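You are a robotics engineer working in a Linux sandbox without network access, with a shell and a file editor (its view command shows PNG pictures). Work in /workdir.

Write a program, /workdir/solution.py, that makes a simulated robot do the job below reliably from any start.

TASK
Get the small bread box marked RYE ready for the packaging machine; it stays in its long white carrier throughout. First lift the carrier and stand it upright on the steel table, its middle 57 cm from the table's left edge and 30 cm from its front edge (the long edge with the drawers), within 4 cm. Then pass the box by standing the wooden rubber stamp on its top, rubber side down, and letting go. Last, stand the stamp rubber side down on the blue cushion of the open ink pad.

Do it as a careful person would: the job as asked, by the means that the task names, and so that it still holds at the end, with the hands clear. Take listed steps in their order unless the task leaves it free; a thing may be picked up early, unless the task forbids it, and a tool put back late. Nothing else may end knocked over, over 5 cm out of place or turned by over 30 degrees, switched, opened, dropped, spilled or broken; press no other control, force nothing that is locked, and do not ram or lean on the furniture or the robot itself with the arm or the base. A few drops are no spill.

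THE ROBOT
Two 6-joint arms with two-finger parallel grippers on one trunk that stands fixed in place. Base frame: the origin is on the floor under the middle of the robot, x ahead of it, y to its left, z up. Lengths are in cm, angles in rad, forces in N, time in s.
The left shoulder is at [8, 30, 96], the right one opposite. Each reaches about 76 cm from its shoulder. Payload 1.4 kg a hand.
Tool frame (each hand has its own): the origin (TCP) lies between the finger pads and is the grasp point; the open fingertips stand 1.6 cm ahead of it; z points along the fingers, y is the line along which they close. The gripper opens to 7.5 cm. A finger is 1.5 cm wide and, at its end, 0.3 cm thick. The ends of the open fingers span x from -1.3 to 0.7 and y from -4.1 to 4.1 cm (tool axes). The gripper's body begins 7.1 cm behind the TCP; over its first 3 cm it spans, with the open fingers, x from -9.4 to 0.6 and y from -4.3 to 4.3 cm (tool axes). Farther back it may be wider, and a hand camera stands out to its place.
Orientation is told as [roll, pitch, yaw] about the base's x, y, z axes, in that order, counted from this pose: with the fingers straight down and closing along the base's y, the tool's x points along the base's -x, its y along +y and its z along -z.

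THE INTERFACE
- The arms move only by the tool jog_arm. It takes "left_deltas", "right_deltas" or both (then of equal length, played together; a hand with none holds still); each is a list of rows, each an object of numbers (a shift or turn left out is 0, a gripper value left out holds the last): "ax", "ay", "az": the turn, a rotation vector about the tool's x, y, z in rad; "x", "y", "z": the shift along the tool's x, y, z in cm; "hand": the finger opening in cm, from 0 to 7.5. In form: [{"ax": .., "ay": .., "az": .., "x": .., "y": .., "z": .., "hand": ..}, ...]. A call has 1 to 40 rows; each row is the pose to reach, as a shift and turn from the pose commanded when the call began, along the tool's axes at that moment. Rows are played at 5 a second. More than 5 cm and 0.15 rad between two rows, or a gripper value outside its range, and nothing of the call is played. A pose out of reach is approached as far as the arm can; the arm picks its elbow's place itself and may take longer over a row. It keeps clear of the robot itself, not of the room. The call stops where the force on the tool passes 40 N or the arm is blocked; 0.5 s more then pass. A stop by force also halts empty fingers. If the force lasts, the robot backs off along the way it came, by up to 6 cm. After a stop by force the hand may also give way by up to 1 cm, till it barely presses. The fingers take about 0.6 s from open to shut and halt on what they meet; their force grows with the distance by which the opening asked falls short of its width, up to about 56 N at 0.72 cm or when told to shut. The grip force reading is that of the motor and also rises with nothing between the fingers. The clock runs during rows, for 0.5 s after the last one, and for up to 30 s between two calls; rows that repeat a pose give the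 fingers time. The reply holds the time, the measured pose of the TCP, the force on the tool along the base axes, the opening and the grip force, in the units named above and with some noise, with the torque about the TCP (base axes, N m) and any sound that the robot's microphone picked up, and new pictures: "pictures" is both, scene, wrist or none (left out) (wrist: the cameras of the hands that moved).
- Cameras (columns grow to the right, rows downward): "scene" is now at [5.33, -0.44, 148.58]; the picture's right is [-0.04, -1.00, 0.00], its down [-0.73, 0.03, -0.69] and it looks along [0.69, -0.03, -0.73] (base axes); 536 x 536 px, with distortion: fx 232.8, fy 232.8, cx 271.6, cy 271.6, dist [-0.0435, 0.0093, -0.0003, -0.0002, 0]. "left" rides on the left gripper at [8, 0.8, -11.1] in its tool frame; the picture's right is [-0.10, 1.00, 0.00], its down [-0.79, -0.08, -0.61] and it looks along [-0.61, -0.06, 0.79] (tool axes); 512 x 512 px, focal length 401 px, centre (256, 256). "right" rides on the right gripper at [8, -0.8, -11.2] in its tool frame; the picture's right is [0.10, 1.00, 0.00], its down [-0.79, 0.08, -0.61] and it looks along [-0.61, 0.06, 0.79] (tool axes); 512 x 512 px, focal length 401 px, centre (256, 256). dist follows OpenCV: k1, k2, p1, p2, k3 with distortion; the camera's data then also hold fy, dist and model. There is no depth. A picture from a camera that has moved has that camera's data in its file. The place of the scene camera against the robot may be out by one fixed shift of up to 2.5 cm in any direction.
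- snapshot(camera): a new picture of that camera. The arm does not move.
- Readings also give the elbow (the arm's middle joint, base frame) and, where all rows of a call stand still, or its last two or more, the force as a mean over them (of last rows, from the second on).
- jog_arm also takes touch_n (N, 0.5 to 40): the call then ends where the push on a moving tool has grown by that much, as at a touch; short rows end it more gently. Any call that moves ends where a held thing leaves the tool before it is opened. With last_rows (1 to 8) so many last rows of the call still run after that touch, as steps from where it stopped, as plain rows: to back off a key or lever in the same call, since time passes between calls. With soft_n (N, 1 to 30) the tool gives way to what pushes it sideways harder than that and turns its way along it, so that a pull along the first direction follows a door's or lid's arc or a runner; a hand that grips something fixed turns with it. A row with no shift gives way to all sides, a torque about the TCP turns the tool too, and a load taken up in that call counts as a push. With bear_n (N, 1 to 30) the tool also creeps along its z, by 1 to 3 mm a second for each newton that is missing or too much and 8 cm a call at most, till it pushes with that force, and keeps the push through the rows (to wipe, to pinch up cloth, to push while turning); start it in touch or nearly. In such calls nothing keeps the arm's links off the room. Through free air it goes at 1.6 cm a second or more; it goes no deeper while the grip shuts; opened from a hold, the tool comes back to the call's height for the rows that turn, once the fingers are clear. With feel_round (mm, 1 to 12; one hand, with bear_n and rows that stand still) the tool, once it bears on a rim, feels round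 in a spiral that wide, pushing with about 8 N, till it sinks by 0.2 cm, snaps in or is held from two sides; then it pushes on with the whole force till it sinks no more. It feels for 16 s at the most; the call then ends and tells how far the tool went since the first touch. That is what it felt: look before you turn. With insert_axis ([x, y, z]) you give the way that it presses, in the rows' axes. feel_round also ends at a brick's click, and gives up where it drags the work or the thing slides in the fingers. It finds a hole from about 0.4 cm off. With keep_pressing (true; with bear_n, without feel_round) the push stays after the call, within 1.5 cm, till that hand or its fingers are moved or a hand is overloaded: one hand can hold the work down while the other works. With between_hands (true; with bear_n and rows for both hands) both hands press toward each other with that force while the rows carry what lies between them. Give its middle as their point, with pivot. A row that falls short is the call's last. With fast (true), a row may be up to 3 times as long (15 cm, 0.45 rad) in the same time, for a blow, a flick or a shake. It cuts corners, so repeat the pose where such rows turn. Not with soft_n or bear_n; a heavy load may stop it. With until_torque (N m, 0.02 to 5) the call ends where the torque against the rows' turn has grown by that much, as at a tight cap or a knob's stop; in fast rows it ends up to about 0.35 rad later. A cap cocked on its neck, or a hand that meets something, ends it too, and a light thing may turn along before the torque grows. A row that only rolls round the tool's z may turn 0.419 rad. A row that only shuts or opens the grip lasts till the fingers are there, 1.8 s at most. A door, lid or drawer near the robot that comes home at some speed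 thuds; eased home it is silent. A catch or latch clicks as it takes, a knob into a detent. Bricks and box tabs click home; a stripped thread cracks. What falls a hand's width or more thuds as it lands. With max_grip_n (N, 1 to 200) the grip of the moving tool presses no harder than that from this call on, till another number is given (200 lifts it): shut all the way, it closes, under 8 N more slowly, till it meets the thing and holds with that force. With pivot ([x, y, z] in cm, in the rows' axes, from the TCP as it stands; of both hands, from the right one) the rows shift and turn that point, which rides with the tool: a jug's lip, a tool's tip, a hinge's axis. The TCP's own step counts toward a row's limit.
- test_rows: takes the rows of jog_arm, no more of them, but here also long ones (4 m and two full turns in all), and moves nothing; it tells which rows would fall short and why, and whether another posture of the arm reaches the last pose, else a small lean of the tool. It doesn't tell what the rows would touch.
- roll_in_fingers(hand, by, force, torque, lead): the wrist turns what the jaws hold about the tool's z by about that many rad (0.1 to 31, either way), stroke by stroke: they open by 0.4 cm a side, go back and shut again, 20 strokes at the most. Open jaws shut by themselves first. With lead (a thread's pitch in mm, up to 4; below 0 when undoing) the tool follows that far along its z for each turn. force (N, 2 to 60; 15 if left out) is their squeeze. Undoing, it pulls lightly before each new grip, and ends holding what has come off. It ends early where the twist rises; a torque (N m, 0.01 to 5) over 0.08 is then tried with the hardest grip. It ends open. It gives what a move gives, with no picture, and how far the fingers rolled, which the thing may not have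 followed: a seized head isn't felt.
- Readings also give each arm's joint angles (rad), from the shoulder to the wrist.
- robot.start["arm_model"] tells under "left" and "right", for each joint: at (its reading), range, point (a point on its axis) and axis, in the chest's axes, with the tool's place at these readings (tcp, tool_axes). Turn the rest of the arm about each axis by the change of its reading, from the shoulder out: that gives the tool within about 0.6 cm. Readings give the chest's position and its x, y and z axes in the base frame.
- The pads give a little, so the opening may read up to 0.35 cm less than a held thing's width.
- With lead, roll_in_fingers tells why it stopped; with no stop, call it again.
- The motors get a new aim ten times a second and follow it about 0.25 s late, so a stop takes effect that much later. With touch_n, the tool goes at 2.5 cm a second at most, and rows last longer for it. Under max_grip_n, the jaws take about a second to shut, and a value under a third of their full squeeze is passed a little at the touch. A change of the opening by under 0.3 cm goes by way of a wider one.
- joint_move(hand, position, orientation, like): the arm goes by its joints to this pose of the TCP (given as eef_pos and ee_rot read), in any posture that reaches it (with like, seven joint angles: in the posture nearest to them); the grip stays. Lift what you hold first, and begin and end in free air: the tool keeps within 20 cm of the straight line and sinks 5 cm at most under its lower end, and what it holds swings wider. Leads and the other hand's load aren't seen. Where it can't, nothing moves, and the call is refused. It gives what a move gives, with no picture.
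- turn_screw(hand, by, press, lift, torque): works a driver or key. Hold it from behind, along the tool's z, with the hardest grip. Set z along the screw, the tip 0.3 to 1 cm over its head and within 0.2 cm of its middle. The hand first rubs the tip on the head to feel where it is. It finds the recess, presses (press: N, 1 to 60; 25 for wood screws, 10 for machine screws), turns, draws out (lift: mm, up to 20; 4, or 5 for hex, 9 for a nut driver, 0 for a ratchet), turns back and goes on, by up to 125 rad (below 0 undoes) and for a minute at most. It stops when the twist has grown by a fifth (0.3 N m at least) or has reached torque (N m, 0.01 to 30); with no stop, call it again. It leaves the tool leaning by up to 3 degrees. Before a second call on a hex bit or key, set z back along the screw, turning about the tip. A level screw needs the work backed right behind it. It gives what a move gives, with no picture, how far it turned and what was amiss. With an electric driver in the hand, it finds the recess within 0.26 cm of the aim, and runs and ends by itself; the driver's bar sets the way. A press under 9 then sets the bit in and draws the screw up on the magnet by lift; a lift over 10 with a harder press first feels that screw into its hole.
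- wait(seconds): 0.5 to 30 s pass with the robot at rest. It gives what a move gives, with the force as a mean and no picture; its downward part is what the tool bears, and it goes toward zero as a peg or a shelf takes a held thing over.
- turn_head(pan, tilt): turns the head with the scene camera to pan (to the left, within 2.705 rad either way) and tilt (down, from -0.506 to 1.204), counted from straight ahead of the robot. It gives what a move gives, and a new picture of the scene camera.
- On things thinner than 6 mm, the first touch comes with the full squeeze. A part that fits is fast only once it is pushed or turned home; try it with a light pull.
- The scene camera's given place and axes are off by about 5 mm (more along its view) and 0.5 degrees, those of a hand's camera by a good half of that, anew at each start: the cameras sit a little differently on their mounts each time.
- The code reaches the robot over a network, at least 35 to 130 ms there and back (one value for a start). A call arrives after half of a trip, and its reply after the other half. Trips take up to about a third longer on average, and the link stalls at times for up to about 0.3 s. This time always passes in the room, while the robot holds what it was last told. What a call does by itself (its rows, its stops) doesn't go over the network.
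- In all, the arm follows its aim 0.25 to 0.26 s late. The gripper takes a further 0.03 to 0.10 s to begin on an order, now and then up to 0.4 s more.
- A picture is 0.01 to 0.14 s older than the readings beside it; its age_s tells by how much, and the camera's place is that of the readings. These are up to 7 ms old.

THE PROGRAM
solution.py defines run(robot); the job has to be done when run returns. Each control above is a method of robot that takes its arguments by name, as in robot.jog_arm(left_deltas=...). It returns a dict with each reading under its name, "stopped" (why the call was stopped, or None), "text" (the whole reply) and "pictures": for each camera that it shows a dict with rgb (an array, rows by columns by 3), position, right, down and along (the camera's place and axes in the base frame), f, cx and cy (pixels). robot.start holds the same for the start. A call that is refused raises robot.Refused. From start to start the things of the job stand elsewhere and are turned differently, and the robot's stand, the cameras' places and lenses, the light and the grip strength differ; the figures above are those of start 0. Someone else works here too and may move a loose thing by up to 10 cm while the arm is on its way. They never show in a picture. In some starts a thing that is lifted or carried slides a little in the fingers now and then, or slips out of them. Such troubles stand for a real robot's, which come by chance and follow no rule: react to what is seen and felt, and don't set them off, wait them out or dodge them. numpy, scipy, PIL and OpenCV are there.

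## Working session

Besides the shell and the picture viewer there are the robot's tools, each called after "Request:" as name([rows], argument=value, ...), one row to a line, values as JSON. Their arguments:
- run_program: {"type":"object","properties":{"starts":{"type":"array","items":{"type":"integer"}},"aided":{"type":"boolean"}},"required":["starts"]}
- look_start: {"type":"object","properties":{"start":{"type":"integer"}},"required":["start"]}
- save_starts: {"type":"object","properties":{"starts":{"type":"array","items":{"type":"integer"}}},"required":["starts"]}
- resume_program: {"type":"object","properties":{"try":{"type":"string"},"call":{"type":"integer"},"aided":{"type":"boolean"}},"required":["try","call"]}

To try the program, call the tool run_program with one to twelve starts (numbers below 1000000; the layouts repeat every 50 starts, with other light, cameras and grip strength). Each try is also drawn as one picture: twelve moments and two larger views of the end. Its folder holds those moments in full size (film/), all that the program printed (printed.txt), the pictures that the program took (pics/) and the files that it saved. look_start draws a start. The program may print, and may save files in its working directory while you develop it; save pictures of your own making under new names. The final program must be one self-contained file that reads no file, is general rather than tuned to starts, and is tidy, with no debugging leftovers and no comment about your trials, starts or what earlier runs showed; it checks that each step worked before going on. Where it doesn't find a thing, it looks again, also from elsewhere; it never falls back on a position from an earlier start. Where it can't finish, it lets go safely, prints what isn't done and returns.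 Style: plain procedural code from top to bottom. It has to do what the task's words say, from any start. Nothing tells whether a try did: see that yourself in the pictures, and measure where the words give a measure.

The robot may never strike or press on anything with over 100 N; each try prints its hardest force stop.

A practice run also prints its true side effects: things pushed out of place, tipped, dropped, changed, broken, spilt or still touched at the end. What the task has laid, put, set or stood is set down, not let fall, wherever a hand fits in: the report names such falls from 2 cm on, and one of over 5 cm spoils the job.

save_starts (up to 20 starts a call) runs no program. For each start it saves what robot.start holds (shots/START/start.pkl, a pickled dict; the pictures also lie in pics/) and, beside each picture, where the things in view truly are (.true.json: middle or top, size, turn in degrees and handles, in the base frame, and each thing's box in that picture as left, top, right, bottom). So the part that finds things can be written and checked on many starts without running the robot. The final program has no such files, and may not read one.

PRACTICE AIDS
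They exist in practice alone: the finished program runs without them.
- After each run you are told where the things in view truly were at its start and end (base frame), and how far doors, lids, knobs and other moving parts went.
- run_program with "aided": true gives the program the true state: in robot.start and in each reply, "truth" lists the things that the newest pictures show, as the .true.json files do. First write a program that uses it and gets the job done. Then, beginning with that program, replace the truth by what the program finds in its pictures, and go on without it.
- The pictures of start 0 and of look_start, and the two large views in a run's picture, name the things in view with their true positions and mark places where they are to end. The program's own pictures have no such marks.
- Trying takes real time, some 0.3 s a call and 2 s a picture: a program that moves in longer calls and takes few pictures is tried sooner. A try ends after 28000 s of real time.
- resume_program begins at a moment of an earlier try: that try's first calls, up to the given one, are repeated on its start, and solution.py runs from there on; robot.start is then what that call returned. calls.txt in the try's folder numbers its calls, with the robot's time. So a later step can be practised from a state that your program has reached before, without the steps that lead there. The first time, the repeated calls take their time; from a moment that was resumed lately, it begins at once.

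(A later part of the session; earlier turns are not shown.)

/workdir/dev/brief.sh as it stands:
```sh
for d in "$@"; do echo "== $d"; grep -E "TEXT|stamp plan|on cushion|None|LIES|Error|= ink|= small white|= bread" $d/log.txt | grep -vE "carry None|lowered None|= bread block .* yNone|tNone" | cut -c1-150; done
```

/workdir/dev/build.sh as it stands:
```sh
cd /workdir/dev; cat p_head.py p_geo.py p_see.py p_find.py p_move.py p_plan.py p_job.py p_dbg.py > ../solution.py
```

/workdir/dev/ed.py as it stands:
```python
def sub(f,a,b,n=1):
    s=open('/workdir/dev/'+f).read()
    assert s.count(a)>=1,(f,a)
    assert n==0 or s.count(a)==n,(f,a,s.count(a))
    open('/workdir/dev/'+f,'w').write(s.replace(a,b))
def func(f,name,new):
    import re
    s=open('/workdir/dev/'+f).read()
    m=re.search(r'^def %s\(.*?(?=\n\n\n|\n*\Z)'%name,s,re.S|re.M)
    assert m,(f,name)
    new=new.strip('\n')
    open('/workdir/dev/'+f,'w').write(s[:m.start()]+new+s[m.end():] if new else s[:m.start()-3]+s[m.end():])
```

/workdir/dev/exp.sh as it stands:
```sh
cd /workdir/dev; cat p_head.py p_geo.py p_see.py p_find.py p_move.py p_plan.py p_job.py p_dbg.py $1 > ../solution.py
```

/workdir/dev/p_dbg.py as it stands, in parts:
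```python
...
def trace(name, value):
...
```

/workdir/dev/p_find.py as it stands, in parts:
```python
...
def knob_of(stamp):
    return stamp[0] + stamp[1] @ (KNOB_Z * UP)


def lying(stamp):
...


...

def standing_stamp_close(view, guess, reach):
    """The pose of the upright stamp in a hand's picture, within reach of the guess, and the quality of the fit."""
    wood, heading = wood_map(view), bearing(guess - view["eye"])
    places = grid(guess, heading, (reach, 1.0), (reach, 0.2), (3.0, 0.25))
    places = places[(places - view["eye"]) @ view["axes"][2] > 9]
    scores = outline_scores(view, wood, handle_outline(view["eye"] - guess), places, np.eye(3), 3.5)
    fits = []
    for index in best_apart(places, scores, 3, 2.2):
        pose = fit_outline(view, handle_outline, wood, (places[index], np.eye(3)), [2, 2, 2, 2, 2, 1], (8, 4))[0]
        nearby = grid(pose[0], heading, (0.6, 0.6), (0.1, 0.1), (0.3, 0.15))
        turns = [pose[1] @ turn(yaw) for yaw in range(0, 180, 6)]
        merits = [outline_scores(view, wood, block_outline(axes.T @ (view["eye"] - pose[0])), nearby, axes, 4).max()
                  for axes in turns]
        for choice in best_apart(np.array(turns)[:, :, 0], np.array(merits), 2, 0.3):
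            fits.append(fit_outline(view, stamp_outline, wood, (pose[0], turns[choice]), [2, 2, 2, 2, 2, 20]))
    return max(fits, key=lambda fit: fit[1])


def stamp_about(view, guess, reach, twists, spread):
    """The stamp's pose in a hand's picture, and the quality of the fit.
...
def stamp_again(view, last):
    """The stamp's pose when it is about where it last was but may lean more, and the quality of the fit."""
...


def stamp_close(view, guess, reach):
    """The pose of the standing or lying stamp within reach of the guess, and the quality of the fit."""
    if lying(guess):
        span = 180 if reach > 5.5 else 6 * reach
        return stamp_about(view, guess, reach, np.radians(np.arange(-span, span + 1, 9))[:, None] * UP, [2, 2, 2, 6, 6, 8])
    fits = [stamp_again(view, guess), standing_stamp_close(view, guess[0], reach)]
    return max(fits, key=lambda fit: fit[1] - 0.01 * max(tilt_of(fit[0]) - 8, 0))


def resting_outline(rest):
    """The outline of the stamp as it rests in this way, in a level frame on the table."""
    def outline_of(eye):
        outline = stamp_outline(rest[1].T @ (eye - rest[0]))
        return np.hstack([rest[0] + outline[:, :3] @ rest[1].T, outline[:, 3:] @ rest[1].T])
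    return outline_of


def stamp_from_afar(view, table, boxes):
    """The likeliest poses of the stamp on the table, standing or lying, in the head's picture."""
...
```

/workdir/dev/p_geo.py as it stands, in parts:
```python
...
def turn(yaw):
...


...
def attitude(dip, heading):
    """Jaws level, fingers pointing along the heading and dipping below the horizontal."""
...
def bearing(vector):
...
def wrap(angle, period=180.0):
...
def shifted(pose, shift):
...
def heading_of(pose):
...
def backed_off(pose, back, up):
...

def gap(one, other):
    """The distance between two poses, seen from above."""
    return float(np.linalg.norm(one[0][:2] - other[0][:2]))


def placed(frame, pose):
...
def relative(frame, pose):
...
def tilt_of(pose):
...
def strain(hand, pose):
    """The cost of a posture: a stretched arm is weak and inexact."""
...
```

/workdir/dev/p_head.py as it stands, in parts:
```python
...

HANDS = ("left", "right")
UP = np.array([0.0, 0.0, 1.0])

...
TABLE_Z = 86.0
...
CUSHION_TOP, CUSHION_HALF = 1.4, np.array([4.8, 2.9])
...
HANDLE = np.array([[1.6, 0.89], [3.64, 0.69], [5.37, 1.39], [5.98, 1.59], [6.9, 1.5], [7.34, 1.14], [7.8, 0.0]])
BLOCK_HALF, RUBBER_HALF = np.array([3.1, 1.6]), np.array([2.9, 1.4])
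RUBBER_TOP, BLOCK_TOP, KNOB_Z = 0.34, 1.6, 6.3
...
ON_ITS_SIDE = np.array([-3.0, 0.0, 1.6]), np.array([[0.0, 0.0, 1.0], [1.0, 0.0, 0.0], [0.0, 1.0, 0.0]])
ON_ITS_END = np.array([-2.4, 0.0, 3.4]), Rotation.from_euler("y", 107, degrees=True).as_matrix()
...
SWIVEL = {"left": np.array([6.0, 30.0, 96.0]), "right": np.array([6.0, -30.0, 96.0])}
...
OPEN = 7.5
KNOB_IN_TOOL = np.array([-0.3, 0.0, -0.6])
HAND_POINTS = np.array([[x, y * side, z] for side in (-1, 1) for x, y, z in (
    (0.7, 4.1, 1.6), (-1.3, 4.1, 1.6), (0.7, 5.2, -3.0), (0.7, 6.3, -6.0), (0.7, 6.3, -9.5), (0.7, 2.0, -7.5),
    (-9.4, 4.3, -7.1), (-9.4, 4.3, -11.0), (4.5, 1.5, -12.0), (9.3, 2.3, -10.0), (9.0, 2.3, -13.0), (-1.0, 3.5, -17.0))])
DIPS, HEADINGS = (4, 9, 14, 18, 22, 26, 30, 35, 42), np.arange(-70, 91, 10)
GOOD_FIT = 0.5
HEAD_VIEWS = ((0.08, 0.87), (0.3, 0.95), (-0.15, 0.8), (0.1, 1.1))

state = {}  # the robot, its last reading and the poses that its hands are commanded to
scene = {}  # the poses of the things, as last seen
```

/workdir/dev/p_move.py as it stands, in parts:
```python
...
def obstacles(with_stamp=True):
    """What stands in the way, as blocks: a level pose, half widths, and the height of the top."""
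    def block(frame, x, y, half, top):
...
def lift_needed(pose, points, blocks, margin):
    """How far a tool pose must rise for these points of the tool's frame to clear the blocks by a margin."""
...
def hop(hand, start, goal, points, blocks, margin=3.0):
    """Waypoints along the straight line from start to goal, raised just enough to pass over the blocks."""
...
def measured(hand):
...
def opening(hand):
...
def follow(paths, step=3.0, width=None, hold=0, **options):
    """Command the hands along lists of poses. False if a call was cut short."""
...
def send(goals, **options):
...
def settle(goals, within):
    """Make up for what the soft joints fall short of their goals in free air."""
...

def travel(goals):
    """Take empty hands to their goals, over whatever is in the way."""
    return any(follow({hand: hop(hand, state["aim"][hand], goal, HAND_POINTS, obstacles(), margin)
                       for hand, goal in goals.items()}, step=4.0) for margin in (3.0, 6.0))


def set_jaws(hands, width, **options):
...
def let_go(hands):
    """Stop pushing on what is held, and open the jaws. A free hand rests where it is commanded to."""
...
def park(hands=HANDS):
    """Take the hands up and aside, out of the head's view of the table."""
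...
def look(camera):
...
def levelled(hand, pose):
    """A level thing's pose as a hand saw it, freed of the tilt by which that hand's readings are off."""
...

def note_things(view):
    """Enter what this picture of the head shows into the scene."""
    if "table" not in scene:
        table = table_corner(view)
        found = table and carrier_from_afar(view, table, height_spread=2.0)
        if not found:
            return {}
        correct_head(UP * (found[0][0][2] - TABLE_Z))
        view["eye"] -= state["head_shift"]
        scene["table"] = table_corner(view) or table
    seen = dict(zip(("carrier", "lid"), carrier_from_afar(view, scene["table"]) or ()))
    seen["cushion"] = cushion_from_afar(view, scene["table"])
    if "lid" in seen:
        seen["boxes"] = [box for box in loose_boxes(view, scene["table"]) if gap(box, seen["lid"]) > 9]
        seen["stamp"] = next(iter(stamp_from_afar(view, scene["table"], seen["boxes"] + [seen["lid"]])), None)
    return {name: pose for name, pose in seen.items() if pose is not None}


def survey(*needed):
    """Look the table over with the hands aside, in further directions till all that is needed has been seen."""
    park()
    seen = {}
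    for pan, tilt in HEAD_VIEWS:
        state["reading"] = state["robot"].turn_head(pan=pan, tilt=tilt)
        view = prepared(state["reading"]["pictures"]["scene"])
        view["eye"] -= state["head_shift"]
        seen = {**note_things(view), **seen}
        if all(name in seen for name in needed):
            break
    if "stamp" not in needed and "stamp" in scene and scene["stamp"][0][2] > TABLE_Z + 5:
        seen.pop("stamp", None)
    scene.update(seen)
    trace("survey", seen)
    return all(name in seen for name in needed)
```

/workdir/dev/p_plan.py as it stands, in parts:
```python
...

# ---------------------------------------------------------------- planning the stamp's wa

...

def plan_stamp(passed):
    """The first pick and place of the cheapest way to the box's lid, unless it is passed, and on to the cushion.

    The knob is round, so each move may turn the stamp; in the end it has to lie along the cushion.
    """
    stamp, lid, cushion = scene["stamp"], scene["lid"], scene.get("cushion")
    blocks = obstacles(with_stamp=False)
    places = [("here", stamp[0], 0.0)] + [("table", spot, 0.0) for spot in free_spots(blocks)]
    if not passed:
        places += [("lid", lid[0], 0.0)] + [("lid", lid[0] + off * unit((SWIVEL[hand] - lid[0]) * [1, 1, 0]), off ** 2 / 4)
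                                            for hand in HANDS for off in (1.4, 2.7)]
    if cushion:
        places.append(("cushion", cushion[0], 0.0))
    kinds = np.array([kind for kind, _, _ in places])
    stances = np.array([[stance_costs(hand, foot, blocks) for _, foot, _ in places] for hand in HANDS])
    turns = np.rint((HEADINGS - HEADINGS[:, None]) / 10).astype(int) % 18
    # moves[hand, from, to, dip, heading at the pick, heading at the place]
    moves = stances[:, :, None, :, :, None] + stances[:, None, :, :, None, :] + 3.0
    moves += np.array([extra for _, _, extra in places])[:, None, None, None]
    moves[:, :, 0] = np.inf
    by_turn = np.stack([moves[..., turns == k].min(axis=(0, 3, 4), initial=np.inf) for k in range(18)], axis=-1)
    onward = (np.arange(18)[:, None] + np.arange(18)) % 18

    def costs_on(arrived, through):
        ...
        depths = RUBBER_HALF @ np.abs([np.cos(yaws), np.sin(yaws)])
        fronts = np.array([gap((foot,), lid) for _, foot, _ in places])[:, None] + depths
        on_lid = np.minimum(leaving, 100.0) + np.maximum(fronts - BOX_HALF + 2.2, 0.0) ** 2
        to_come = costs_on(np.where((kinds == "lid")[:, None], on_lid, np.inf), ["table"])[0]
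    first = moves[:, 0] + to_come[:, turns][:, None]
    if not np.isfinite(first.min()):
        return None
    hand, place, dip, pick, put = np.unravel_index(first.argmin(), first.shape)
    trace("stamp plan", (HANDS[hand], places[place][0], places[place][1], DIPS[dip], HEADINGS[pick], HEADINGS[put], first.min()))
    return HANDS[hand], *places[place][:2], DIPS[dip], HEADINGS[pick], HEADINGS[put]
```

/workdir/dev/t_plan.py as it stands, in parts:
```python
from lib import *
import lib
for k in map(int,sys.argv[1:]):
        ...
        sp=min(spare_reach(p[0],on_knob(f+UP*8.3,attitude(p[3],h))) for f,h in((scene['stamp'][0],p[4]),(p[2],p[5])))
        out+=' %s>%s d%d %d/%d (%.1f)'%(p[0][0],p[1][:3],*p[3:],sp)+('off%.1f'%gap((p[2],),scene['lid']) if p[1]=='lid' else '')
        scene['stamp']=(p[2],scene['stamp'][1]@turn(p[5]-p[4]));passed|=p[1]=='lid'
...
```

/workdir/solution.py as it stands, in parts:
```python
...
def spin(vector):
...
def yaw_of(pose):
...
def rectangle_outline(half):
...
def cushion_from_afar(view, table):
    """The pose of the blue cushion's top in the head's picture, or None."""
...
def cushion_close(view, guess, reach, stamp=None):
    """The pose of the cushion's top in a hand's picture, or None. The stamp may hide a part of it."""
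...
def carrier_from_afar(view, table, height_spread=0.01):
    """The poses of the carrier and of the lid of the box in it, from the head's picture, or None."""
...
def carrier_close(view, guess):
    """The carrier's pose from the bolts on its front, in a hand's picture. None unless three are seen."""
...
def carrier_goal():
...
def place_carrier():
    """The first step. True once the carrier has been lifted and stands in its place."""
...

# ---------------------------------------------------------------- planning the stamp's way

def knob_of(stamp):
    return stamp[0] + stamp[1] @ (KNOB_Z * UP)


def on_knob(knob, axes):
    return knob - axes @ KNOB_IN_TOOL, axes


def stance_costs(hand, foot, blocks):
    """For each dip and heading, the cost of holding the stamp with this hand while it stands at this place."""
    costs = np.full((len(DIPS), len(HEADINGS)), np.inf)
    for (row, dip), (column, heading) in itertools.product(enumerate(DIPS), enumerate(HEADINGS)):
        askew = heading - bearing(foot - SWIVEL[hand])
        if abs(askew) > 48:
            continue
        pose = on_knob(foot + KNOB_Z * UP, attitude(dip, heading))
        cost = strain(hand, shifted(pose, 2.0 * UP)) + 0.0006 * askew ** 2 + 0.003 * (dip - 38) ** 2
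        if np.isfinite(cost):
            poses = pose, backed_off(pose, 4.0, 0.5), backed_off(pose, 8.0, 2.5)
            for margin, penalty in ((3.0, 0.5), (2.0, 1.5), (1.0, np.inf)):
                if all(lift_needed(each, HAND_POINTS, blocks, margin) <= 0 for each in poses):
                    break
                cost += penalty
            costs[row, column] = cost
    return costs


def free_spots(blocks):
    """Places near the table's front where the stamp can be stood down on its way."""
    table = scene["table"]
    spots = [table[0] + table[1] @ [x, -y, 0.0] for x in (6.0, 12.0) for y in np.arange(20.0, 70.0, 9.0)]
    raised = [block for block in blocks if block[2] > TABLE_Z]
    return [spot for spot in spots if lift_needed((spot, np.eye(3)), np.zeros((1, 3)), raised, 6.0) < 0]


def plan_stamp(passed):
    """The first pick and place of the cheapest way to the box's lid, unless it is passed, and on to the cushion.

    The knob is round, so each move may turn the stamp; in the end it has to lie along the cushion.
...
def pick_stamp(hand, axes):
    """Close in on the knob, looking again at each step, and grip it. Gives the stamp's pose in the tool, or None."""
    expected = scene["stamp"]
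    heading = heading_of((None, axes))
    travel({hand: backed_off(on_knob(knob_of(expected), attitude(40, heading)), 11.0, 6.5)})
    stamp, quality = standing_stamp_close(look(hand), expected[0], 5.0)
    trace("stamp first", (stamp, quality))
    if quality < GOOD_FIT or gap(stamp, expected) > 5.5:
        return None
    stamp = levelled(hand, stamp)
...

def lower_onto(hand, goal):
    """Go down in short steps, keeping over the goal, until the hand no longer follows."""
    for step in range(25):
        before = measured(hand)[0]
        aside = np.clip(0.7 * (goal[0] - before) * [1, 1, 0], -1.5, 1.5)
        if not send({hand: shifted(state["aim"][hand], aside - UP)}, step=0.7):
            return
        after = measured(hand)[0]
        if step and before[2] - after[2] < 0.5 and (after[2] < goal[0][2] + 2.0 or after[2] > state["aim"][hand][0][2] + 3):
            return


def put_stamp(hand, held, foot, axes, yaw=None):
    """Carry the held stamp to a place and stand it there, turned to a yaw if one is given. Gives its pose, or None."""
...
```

View /workdir/dev/m.png

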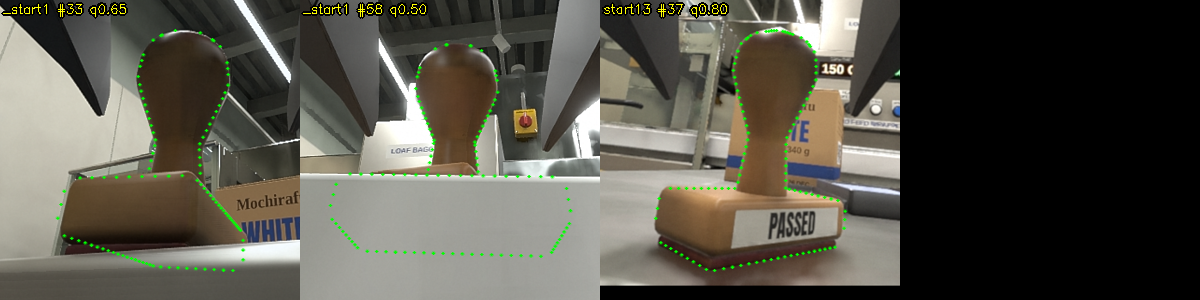

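```bash
cd /workdir/dev; cat > e1.py <<'E'
from ed import *
sub('p_head.py','''DIPS, HEADINGS = (4, 9, 14, 18, 22, 26, 30, 35, 42), np.arange(-70, 91, 10)
GOOD_FIT = 0.5
''','''DIPS, STEEP_DIPS, HEADINGS = (4, 9, 14, 18, 22, 26, 30, 35, 42), (50, 60, 72, 85, 92), np.arange(-70, 91, 10)

# The cameras
GOOD_FIT, FAIR_FIT = 0.5, 0.33
''')
sub('p_geo.py','''def gap(one, other):''','''def dip_of(pose):
    return float(np.degrees(np.arctan2(-pose[1][2, 2], -pose[1][2, 0])))


def drawn_back(pose, distance):
    """A pose on the way to a grip, which a flat hand comes to from the front and a steep one from above."""
    rise = np.radians(np.interp(dip_of(pose), (42, 50), (19, 75)))
    return backed_off(pose, distance * np.cos(rise), distance * np.sin(rise))


def gap(one, other):''')
func('p_find.py','stamp_close','''def stamp_close(view, guess, reach):
    """The pose of the stamp, resting about as guessed and within reach of there, and the quality of the fit."""
    if lying(guess):
        return stamp_about(view, guess, reach, np.radians(np.arange(-18, 19, 9))[:, None] * UP, [2, 2, 2, 6, 6, 8])
    fits = [stamp_again(view, guess), standing_stamp_close(view, guess[0], reach)]
    return max(fits, key=lambda fit: fit[1] - 0.01 * max(tilt_of(fit[0]) - 8, 0))


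def stamp_anyhow(view, ground):
    """The pose of the stamp, however it rests near this point, and the quality of the fit."""
    fits = [standing_stamp_close(view, ground, 6.0)]
    if fits[0][1] < 0.7:
        for rest, yaw in itertools.product((ON_ITS_SIDE, ON_ITS_END), range(0, 360, 45)):
            fits.append(stamp_close(view, placed((ground, turn(yaw)), rest), 5.0))
    return max(fits, key=lambda fit: fit[1])
''')
sub('p_move.py','''        seen["stamp"] = next(iter(stamp_from_afar(view, scene["table"], seen["boxes"] + [seen["lid"]])), None)
''','''        seen["stamp"] = first_unsearched(stamp_from_afar(view, scene["table"], seen["boxes"] + [seen["lid"]]))
''')
sub('p_move.py','''def note_things(view):''','''def first_unsearched(poses):
    """The first of these poses near which no hand has looked for the stamp in vain."""
    return next((pose for pose in poses if all(gap(pose, other) > 4 for other in state["searched"])), None)


def note_things(view):''')
E
python3 e1.py
python3 - <<'E'
s=open('/workdir/dev/p_plan.py').read()
i=s.index("# ---------------------------------------------------------------- planning the stamp's wa")
j=s.index('def plan_stamp')
new='''# ---------------------------------------------------------------- planning the stamp's way

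def on_knob(knob, axes):
    return knob - axes @ KNOB_IN_TOOL, axes


def stance_cost(hand, pose, blocks):
    """The cost of holding the knob at this tool pose, by the arm's posture and by how near it comes to things."""
    cost = strain(hand, shifted(pose, 2.0 * UP))
    if np.isfinite(cost):
        points = HAND_POINTS + (HAND_POINTS[:, 2:] > -4) * (3.0 * UP @ pose[1]) * (dip_of(pose) > 45)
        poses = pose, drawn_back(pose, 4.0), drawn_back(pose, 8.0)
        for margin, penalty in ((3.0, 0.5), (2.0, 1.5), (1.0, np.inf)):
            if all(lift_needed(each, points, blocks, margin) <= 0 for each in poses):
                break
            cost += penalty
    return cost


def stance_costs(hand, foot, blocks):
    """For each dip and heading, the cost of holding the stamp with this hand while it stands at this place."""
    costs = np.full((len(DIPS), len(HEADINGS)), np.inf)
    for (row, dip), (column, heading) in itertools.product(enumerate(DIPS), enumerate(HEADINGS)):
        askew = heading - bearing(foot - SWIVEL[hand])
        if abs(askew) <= 48:
            pose = on_knob(foot + KNOB_Z * UP, attitude(dip, heading))
            costs[row, column] = stance_cost(hand, pose, blocks) + 0.0006 * askew ** 2 + 0.003 * (dip - 38) ** 2
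    return costs


def missed_cost(hand, dip):
    """The extra cost of a pick that is like one that has just failed."""
    return sum(1.5 + 2.0 * (abs(dip - tried) < 3) for other, tried in state["missed"] if other == hand)


def free_spots(blocks):
    """Places near the table's front where the stamp can be set down on its way."""
    table = scene["table"]
    spots = [table[0] + table[1] @ [x, -y, 0.0] for x in (6.0, 12.0) for y in np.arange(20.0, 70.0, 9.0)]
    raised = [block for block in blocks if block[2] > TABLE_Z]
    return [spot for spot in spots if lift_needed((spot, np.eye(3)), np.zeros((1, 3)), raised, 6.0) < 0]


def plan_righting():
    """A move that stands the lying stamp up, or else one that lays it down handier for that. None if there is none."""
    stamp, blocks, plans = scene["stamp"], obstacles(with_stamp=False), []
    spots = free_spots(blocks)
    for hand, dip, askew in itertools.product(HANDS, STEEP_DIPS, (0, -30, 30, 150, 180, 210)):
        pick = on_knob(knob_of(stamp), attitude(dip, bearing(stamp[1][:, 2]) + askew))
        cost = stance_cost(hand, pick, blocks) + missed_cost(hand, dip) + 0.04 * abs(wrap(askew)) + 0.02 * (92 - dip)
        if not np.isfinite(cost):
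            continue
        for spot in spots:
            outward = bearing(spot - SWIVEL[hand])
            if askew == 0:
                put = on_knob(spot + KNOB_Z * UP, attitude(dip - tilt_of(stamp) + 9, outward))
                plans.append((cost + stance_cost(hand, put, blocks), (hand, "table", spot, pick[1], put[1])))
            for heading in outward + np.arange(-90, 91, 30):
                knob = spot + UP * HANDLE[:, 1].max() + 3.0 * turn(heading - askew)[:, 0]
                put = on_knob(knob, attitude(dip, heading))
                then = min(strain(other, on_knob(knob, attitude(85, bearing(knob - SWIVEL[other])))) for other in HANDS)
                extra = 8.0 + then + 0.0004 * wrap(heading - askew - outward, 360) ** 2
                if np.isfinite(extra):
                    foot = placed(put, relative(pick, stamp))[0]
                    plans.append((cost + extra + stance_cost(hand, put, blocks), (hand, "table", foot, pick[1], put[1])))
    cost, plan = min(plans, key=lambda plan: plan[0], default=(np.inf, None))
    trace("righting plan", plan and (cost, *plan[:3], dip_of(plan[2:4]), heading_of(plan[2:4]), dip_of(plan[3:]), heading_of(plan[3:])))
    return plan if np.isfinite(cost) else None


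'''
t=s[j:]
t=t.replace('''    """The first pick and place of the cheapest way to the box's lid, unless it is passed, and on to the cushion.
''','''    """The first move of the cheapest way to the box's lid, unless it is passed, and on to the cushion, or None.
''')
t=t.replace('''    turns = np.rint(''','''    stances[:, 0] += np.array([[missed_cost(hand, dip) for dip in DIPS] for hand in HANDS])[..., None]
    turns = np.rint(''')
t=t.replace("DIPS[dip], HEADINGS[pick], HEADINGS[put]\n","attitude(DIPS[dip], HEADINGS[pick]), attitude(DIPS[dip], HEADINGS[put])\n")
open('/workdir/dev/p_plan.py','w').write(s[:i]+new+t)
E
tail -8 p_plan.py; bash brief.sh ../runs/011_* | grep "on cushion"
```

```text
        on_lid = np.minimum(leaving, 100.0) + np.maximum(fronts - BOX_HALF + 2.2, 0.0) ** 2
        to_come = costs_on(np.where((kinds == "lid")[:, None], on_lid, np.inf), ["table"])[0]
    first = moves[:, 0] + to_come[:, turns][:, None]
    if not np.isfinite(first.min()):
        return None
    hand, place, dip, pick, put = np.unravel_index(first.argmin(), first.shape)
    trace("stamp plan", (HANDS[hand], places[place][0], places[place][1], DIPS[dip], HEADINGS[pick], HEADINGS[put], first.min()))
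    return HANDS[hand], *places[place][:2], attitude(DIPS[dip], HEADINGS[pick]), attitude(DIPS[dip], HEADINGS[put])
>> on cushion ([0.23, -0.64, -0.2], 1.16, -0.50, [-1.64, -0.8])
>> on cushion ([-0.6, 0.23, -0.24], 1.59, -0.61, [-1.26, -1.19])
>> on cushion ([0.26, 0.29, -0.22], -178.19, -0.55, [-1.6, -1.12])
>> on cushion ([-0.34, 0.07, -0.12], -0.59, -0.30, [-1.55, -1.4])
>> on cushion ([0.62, -0.26, -0.17], -4.11, -0.43, [-1.2, -1.04])
>> on cushion ([0.93, -0.26, -0.35], 179.58, -0.89, [-0.96, -1.22])
>> on cushion ([0.45, -0.21, -0.11], 3.00, -0.26, [-1.38, -1.14])
>> on cushion ([0.0, -0.2, -0.12], -0.32, -0.30, [-1.89, -1.28])
```

```bash
cd /workdir/dev; cp p_job.py old_job.txt; cat > p_job.py <<'E'


# ---------------------------------------------------------------- moving the stamp

def sight_target(hand, kind, foot, axes):
    """Measure with the empty hand where the stamp is to stand. Gives that place and the cushion's pose, or None."""
    if kind == "cushion":
        for back, up in ((4.5, 0.5), (9.0, 2.0)):
            travel({hand: backed_off(on_knob(foot + KNOB_Z * UP, axes), back, up)})
            cushion = cushion_close(look(hand), scene["cushion"], 4.5)
            trace("cushion close", cushion)
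            if cushion:
                cushion = levelled(hand, cushion)
                return cushion[0], cushion
        return None
    if kind == "lid":
        for back in (15.0, 18.0):
            travel({hand: backed_off((np.r_[foot[:2], TABLE_Z + 15.0], attitude(43, heading_of((foot, axes)))), back, 0)})
            seen = carrier_close(look(hand), scene["carrier"])
            trace("carrier close", seen)
            if seen:
                return foot + levelled(hand, seen)[0] - scene["carrier"][0], None
    return foot, None


def sight_stamp(hand, axes):
    """Measure the stamp against the hand from a little way off. None if it isn't as the move was planned for."""
    expected = scene.pop("stamp")
    ground = expected[0] - UP * lying(expected) * 2.0
    pose = on_knob(knob_of(expected), axes if lying(expected) else attitude(40, heading_of((None, axes))))
    for distance in (1.0, 1.4):
        scene["stamp"] = expected
        travel({hand: backed_off(pose, *distance * np.array((6.0, 11.0) if lying(expected) else (11.0, 6.5)))})
        stamp, quality = stamp_anyhow(look(hand), ground)
        trace("stamp first", (stamp, quality))
        if quality > GOOD_FIT:
            break
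    else:
        state["searched"].append(scene.pop("stamp"))
        return None
    if not lying(stamp):
        stamp = levelled(hand, stamp)
    if not (lying(stamp) or lying(expected)):
        state["reads_high"][hand] = np.clip(stamp[0][2] - expected[0][2], -2.5, 2.5)
    if np.linalg.norm(knob_of(stamp) - knob_of(expected)) > 4.5 or stamp[1][:, 2] @ expected[1][:, 2] < 0.93:
        scene["stamp"] = shifted(stamp, -UP * state["reads_high"][hand])
        return None
    return stamp


def grip_knob(hand, stamp, axes):
    """Close in on the knob, looking again at each step, and grip it. Gives the stamp's pose in the tool, or None."""
    in_tool = KNOB_IN_TOOL + [0.0, 0.0, 1.6 * lying(stamp)]
    goal = drawn_back((knob_of(stamp) - axes @ in_tool, axes), 3.7)
    follow({hand: [drawn_back(goal, 3.3), goal]}, step=2.0)
    stamp, quality = stamp_close(look(hand), stamp, 2.5)
    for slack in (1.0, 1.0, 1.0, 1.2, 1.5, 2.0):
        trace("stamp near", (stamp, quality))
        if quality < FAIR_FIT:
            break
        error = knob_of(stamp) - placed(measured(hand), (in_tool, axes))[0]
        if np.all(np.abs(error @ axes) < slack * np.array([0.45, 0.4, 0.7])):
            held = relative(measured(hand), stamp)
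            if lying(stamp):
                lower_onto(hand, shifted(measured(hand), -UP))
                send({hand: measured(hand)})
            set_jaws([hand], 0.0, max_grip_n=45)
            if 2.3 < opening(hand) < 3.5:
                return held
            let_go([hand])
            break
        goal = shifted(measured(hand), error)
        if not (send({hand: shifted(state["aim"][hand], error)}, step=1.5) and settle({hand: goal}, 0.3)):
            break
        stamp, quality = stamp_again(look(hand), stamp)
    state["missed"].append((hand, dip_of((None, axes))))
    send({hand: drawn_back(state["aim"][hand], 8.5)}, step=2.0)
    return None


def holding_stamp(hand):
    return opening(hand) > 1.0


def stamp_in_tool(hand, held):
    """The held stamp's pose in the tool's frame, measured anew, since it may have slid."""
    stamp, quality = stamp_again(look(hand), placed(measured(hand), held))
    trace("stamp held", (stamp, quality))
    return relative(measured(hand), stamp) if quality > GOOD_FIT else held


def carry_stamp(hand, held, goal, margin):
    """Draw the held stamp back, take it over what is in the way, and bring it in toward the goal from the front."""
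    points = np.vstack([HAND_POINTS, held[0] + rectangle_outline(BLOCK_HALF)(UP)[::3, :3] @ held[1].T])
    start, blocks = state["aim"][hand], obstacles(with_stamp=False)
    leave, enter = (backed_off(pose, 13.0 * (pose[0][2] > TABLE_Z + 15), 0.0) for pose in (start, goal))
    legs = [start, goal] if gap(start, goal) < 12 else [start, leave, enter, goal]
    path = [pose for ends in zip(legs, legs[1:]) for pose in hop(hand, *ends, points, blocks, margin)[:-1]]
    return follow({hand: path + [goal]}, step=2.5)


def target_shift(kind):
    """How far someone has moved the cushion or the lid, as far as the head can tell past the arm."""
    now = None
    if kind == "cushion":
        now = cushion_from_afar(look("scene"), scene["table"])
    if kind == "lid":
        now = (carrier_from_afar(look("scene"), scene["table"]) or (None, None))[1]
    trace("target now", now and (now, scene[kind]))
    return now[0] - scene[kind][0] if now and 2.5 < gap(now, scene[kind]) < 13 else np.zeros(3)


def put_stamp(hand, held, foot, axes, kind, yaw):
    """Carry the held stamp to a place and set it down, turned to a yaw if one is given. Gives its pose, or None."""
    def tool_pose():
        stamp = None, axes @ held[1]
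        lean = np.cross(stamp[1][:, 2], UP) * (not lying(stamp))
        lean *= max(1 - 0.12 / max(np.linalg.norm(lean), 1e-6), 0)
        twist = 0.0 if yaw is None else np.clip(wrap(yaw - yaw_of(stamp)), -15, 15)
        turned = turn(twist) @ spin(lean) @ axes
        return foot - turned @ held[0], turned

    for margin in (2.5, 5.0, 7.0):
        arrived = carry_stamp(hand, held, shifted(tool_pose(), 3.2 * UP), margin)
        if not holding_stamp(hand):
            return None
        held = stamp_in_tool(hand, held)
        if arrived:
            break
    if arrived:
        foot = foot + target_shift(kind)
        goal = tool_pose()
        send({hand: shifted(goal, 2.6 * UP)}, step=1.5)
    else:
        goal = np.r_[measured(hand)[0][:2], TABLE_Z + KNOB_Z], measured(hand)[1]
    lower_onto(hand, goal)
    trace("lowered", None)
    if not holding_stamp(hand):
        return None
    stamp = placed(measured(hand), held)
    let_go([hand])
    return stamp


def rests_on_cushion(stamp, cushion, eye):
    """Whether the whole rubber is on the cushion, by one picture of both."""
    height = (stamp[0] - cushion[0]) @ cushion[1][:, 2]
    sight = stamp[0] - eye
    foot, axes = relative(cushion, (stamp[0] - 0.6 * sight * height / (sight @ cushion[1][:, 2]), stamp[1]))
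    overhang = np.abs(foot[:2]) + np.abs(axes[:2, :2]) @ RUBBER_HALF - CUSHION_HALF
    trace("on cushion", (foot, yaw_of((foot, axes)), height, overhang))
    return abs(height) < 1.3 and overhang.max() < -0.15


def check_stamp(hand, stamp, kind, offset, cushion):
    """Draw back from the released stamp and note where it is. True if it stands upright on the target.

    The offset is by how much this hand's readings differ from the scene there.
    """
    start, heading = state["aim"][hand], heading_of(state["aim"][hand])
    send({hand: backed_off(start, 5.0, 1.0)}, step=2.0)
    for back, up, dip in ((8.0, 1.5, max(dip_of(start), 30)), (11.0, 5.5, 42)):
        send({hand: (backed_off(start, back, up)[0], attitude(dip, heading))}, step=2.0)
        view = look(hand)
        seen, quality = stamp_close(view, stamp, 2.5)
        trace("stamp put", (seen, quality))
        if quality < GOOD_FIT or tilt_of(seen) > 18:
            continue
        scene["stamp"] = (levelled(hand, seen)[0] - offset), turn(yaw_of(seen))
        if kind == "lid":
            return np.abs(relative(scene["lid"], scene["stamp"])[0][:2]).max() < 4.0
        blue = cushion and cushion_close(view, cushion, 2.0, seen)
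        if kind == "table" or (blue and rests_on_cushion(seen, blue, view["eye"])):
            return True
    return False


def move_stamp(hand, kind, foot, pick_axes, put_axes):
    """One pick and place. True if the stamp is then seen to stand where it should."""
    park([other for other in HANDS if other != hand])
    target = sight_target(hand, kind, foot, put_axes)
    if target is None:
        survey("carrier", "cushion")
        return False
    stamp = sight_stamp(hand, pick_axes)
    held = stamp and grip_knob(hand, stamp, pick_axes)
    if not held:
        return False
    place, cushion = target
    if kind == "table":
        place = foot + UP * state["reads_high"][hand]
    send({hand: shifted(state["aim"][hand], 3.0 * UP)}, step=1.5)
    del scene["stamp"]
    state["missed"], state["searched"], stamp = [], [], None
    if holding_stamp(hand):
        stamp = put_stamp(hand, stamp_in_tool(hand, held), place, put_axes, kind, cushion and yaw_of(cushion))
    if stamp is None or lying(stamp):
        let_go([hand])
        send({hand: backed_off(state["aim"][hand], 3.0, 7.0)}, step=2.0)
        return False
    offset = np.r_[(place - foot)[:2], stamp[0][2] - foot[2]]
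    if cushion:
        cushion = shifted(cushion, (stamp[0] - place) * [1, 1, 0] * (gap(stamp, (place,)) > 2.5))
    stands = check_stamp(hand, stamp, kind, offset, cushion)
    if "stamp" in scene:
        scene["stamp"][0][2] = foot[2]
    return stands


def find_stamp():
    """Enter the likeliest pose of the stamp into the scene: where the head sees it, or else on the lid or the pad."""
    if not survey("carrier", "stamp"):
        guess = first_unsearched([scene[name] for name in ("lid", "cushion") if name in scene])
        if guess:
            scene["stamp"] = guess
    return "stamp" in scene


def bring_stamp(kind):
    """Stand the stamp on the lid or on the cushion, by as many moves as that takes."""
    for _ in range(16):
        if "stamp" not in scene and not find_stamp():
            return False
        plan = plan_righting() if lying(scene["stamp"]) else plan_stamp(passed=kind == "cushion")
        if plan is None:
            state["searched"].append(scene.pop("stamp"))
        elif move_stamp(*plan):
            if plan[1] == kind:
                return True
        elif plan[1] == kind and "stamp" in scene:
            survey("carrier", kind)
    return False


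# ---------------------------------------------------------------- the job

def do_job(undone):
    """Take the steps in their order, striking each off the list once it is seen to be done."""
    send({hand: shifted(measured(hand), 9.0 * UP) for hand in HANDS})
    send({hand: (np.r_[measured(hand)[0][:2], 110.0], attitude(35, 0)) for hand in HANDS})
    if not (survey("carrier") and place_carrier()):
        return
    undone.remove(STEPS[0])
    if not bring_stamp("lid"):
        return
    undone.remove(STEPS[1])
    if not (survey("carrier", "cushion") and bring_stamp("cushion")):
        return
    undone.remove(STEPS[2])
    if survey("carrier") and gap(scene["carrier"], (carrier_goal(),)) > 3.9 and not place_carrier():
        undone.append(STEPS[0])


def set_down_and_let_go():
    """Lower whatever the hands hold till it is borne, and open them."""
    state["aim"] = {hand: measured(hand) for hand in HANDS}
    hands = [hand for hand in HANDS if opening(hand) < OPEN - 1]
    if hands:
        send({hand: shifted(measured(hand), -16.0 * UP) for hand in hands}, step=1.0, touch_n=10)
        let_go(hands)
        send({hand: backed_off(measured(hand), 6.0, 6.0) for hand in hands}, step=2.0)


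def run(robot):
    scene.clear()
    state.update(robot=robot, reading=robot.start, head_shift=np.zeros(3), reads_high=dict.fromkeys(HANDS, 0.0),
                 missed=[], searched=[])
    state["aim"] = {hand: measured(hand) for hand in HANDS}
    undone = list(STEPS)
    try:
        do_job(undone)
    except robot.Refused as refusal:
        print("A call was refused:", refusal)
    set_down_and_let_go()
    park()
    print("Not done: " + "; ".join(undone) if undone else "Done.")
E
cat > e2.py <<'E'
from ed import *
sub('p_head.py','''HANDS = ("left", "right")
''','''STEPS = ("standing the carrier in its place", "passing the box", "standing the stamp on the ink pad")
HANDS = ("left", "right")
''')
sub('p_move.py','''def travel(goals):''','''def lower_onto(hand, goal):
    """Go down in short steps, keeping over the goal, until the hand no longer follows."""
    for step in range(25):
        before = measured(hand)[0]
        aside = np.clip(0.7 * (goal[0] - before) * [1, 1, 0], -1.5, 1.5)
        if not send({hand: shifted(state["aim"][hand], aside - UP)}, step=0.7):
            return
        height = measured(hand)[0][2]
        if step and before[2] - height < 0.5 and (height < goal[0][2] + 2 or height > state["aim"][hand][0][2] + 3):
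            return


def travel(goals):''')
sub('p_move.py','''    if "stamp" not in needed and "stamp" in scene and scene["stamp"][0][2] > TABLE_Z + 5:''','''    if "stamp" not in needed and "stamp" in scene and scene["stamp"][0][2] > TABLE_Z + 1:''')
E
python3 e2.py; bash build.sh; python3 -m pyflakes ../solution.py 2>&1 | head; sed -i 's/attitude(p\[3\],h))) for f,h in((scene\[.stamp.\]\[0\],p\[4\]),(p\[2\],p\[5\])))/h)) for f,h in((scene["stamp"][0],p[3]),(p[2],p[4])))/; s/p\[1\]\[:3\],\*p\[3:\],sp/p[1][:3],round(dip_of((0,p[3]))),round(heading_of((0,p[3]))),round(heading_of((0,p[4]))),sp/; s/scene\[.stamp.\]\[1\]@turn(p\[5\]-p\[4\])/p[4]@p[3].T@scene["stamp"][1]/; s/^import lib/state.update(missed=[],searched=[])/' t_plan.py; python3 t_plan.py 0 1 2 5 13 19
```

```text
python3.13: No module named pyflakes
 0 goal [ 71. -25.] short 1.2 yaw 0 dips [15, 30] sp [0.9, 5.2] | r>lid d30 40/0 (1.6)off1.4 r>tab d26 0/30 (3.1) l>cus d35 -50/0 (6.9) 3s
 1 goal [ 81. -15.] short 2.8 yaw 8 dips [15, 10] sp [0.2, 1.7] | r>lid d4 30/10 (0.7)off1.4 r>tab d4 10/10 (0.7) l>cus d30 -10/-10 (2.8) 2s
 2 goal [ 71. -15.] short 0.0 yaw 0 dips [20, 30] sp [3.6, 5.9] | r>lid d22 40/20 (2.4)off1.4 r>tab d22 10/30 (2.5) l>cus d35 -40/-10 (9.8) 3s
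 5 goal [ 71. -25.] short 1.2 yaw 0 dips [15, 30] sp [0.9, 5.2] | r>lid d30 70/0 (1.6)off1.4 r>tab d26 10/0 (3.1) l>cus d35 -30/-30 (3.7) 3s
13 goal [ 71. -25.] short 0.8 yaw 4 dips [15, 20] sp [0.6, 6.6] | r>lid d22 10/20 (2.5)off0.0 r>cus d22 -10/30 (2.5) 2s
19 goal [ 76. -20.] short 2.0 yaw 4 dips [15, 20] sp [0.8, 4.1] | r>lid d18 40/0 (2.5)off2.7 r>cus d22 20/30 (1.1) 2s
```

```bash
cd /workdir/dev; cat > e3.py <<'E'
from ed import *
func('p_job.py','sight_target','''def sight_target(hand, kind, foot, axes):
    """Measure the cushion or the lid with the empty hand, or give None if it isn't found.

    Gives by how much this hand's readings differ from the scene there, and the yaw that the stamp needs, if any.
    """
    for back in (0.0, 4.0):
        if kind == "cushion":
            travel({hand: backed_off(on_knob(foot + KNOB_Z * UP, axes), 4.5 + back, 0.5 + back / 2)})
            known = scene["cushion"]
            seen = cushion_close(look(hand), known, 4.5)
        else:
            over = np.r_[foot[:2], TABLE_Z + 15.0], attitude(43, heading_of((foot, axes)))
            travel({hand: backed_off(over, 15.0 + back, 0.0)})
            known = scene["carrier"]
            seen = carrier_close(look(hand), known)
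        trace(kind + " close", seen)
        if seen:
            seen = levelled(hand, seen)
            return seen[0] - known[0], yaw_of(seen) if kind == "cushion" else None
    return (UP * state["reads_high"][hand], None) if kind == "lid" else None
''')
func('p_job.py','target_shift','''def target_shift(kind):
    """How far someone has moved the cushion or the lid, as far as the head can tell past the arm."""
    if kind == "table":
        return np.zeros(3)
    view = look("scene")
    if kind == "cushion":
        seen = {"cushion": cushion_from_afar(view, scene["table"])}
    else:
        seen = dict(zip(("carrier", "lid"), carrier_from_afar(view, scene["table"]) or ()))
    trace("target now", (seen.get(kind), scene[kind]))
    if not (seen.get(kind) and 2.5 < gap(seen[kind], scene[kind]) < 13):
        return np.zeros(3)
    shift = seen[kind][0] - scene[kind][0]
    scene.update(seen)
    return shift
''')
func('p_job.py','check_stamp','''def check_stamp(hand, stamp, kind, height, offset):
    """Draw back from the released stamp and note where it is. True if it stands upright on the target."""
    start = state["aim"][hand]
    send({hand: backed_off(start, 5.0, 1.0)}, step=2.0)
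    for back, up, dip in ((8.0, 1.5, max(dip_of(start), 30)), (11.0, 5.5, 42)):
        send({hand: (backed_off(start, back, up)[0], attitude(dip, heading_of(start)))}, step=2.0)
        view = look(hand)
        seen, quality = stamp_close(view, stamp, 2.5)
        trace("stamp put", (seen, quality))
        if quality < GOOD_FIT or tilt_of(seen) > 18:
            continue
        scene["stamp"] = np.r_[(levelled(hand, seen)[0] - offset)[:2], height], turn(yaw_of(seen))
        if kind == "table":
            return True
        if kind == "lid":
            return np.abs(relative(scene["lid"], scene["stamp"])[0][:2]).max() < 4.0
        cushion = cushion_close(view, shifted(scene["cushion"], offset), 2.5, seen)
        if cushion and rests_on_cushion(seen, cushion, view["eye"]):
            return True
    return False
''')
func('p_job.py','move_stamp','''def move_stamp(hand, kind, foot, pick_axes, put_axes):
    """One pick and place. True if the stamp is then seen to stand where it should."""
    park([other for other in HANDS if other != hand])
    target = kind == "table" or sight_target(hand, kind, foot, put_axes)
    stamp = target and sight_stamp(hand, pick_axes)
    held = stamp and grip_knob(hand, stamp, pick_axes)
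    if not held:
        return False
    offset, yaw = (UP * state["reads_high"][hand], None) if kind == "table" else target
    del scene["stamp"]
    state.update(missed=[], searched=[])
    send({hand: shifted(state["aim"][hand], 3.0 * UP)}, step=1.5)
    stamp = holding_stamp(hand) and put_stamp(hand, stamp_in_tool(hand, held), foot + offset, put_axes, kind, yaw)
    let_go([hand])
    if stamp and not lying(stamp):
        return check_stamp(hand, stamp, kind, foot[2], offset)
    send({hand: backed_off(state["aim"][hand], 3.0, 7.0)}, step=2.0)
    return False
''')
sub('p_job.py','''    if not holding_stamp(hand):
        return None
    stamp = placed(measured(hand), held)
    let_go([hand])
    return stamp
''','''    return placed(measured(hand), held) if holding_stamp(hand) else None
''')
sub('p_job.py','''    expected = scene.pop("stamp")
''','''    expected = scene["stamp"]
''')
sub('p_job.py','''        scene["stamp"] = expected
        travel''','''        travel''')
sub('p_job.py','''        elif plan[1] == kind and "stamp" in scene:
            survey("carrier", kind)''','''        elif "stamp" in scene:
            known = scene["stamp"]
            survey("carrier", kind)
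            scene["stamp"] = known''')
E
python3 e3.py; bash build.sh; python3 -c "import py_compile;py_compile.compile('../solution.py',doraise=True)"; which ruff flake8 pylint
```

```text
which: no ruff in (/usr/local/sbin:/usr/local/bin:/usr/sbin:/usr/bin:/sbin:/bin)
which: no flake8 in (/usr/local/sbin:/usr/local/bin:/usr/sbin:/usr/bin:/sbin:/bin)
which: no pylint in (/usr/local/sbin:/usr/local/bin:/usr/sbin:/usr/bin:/sbin:/bin)
```

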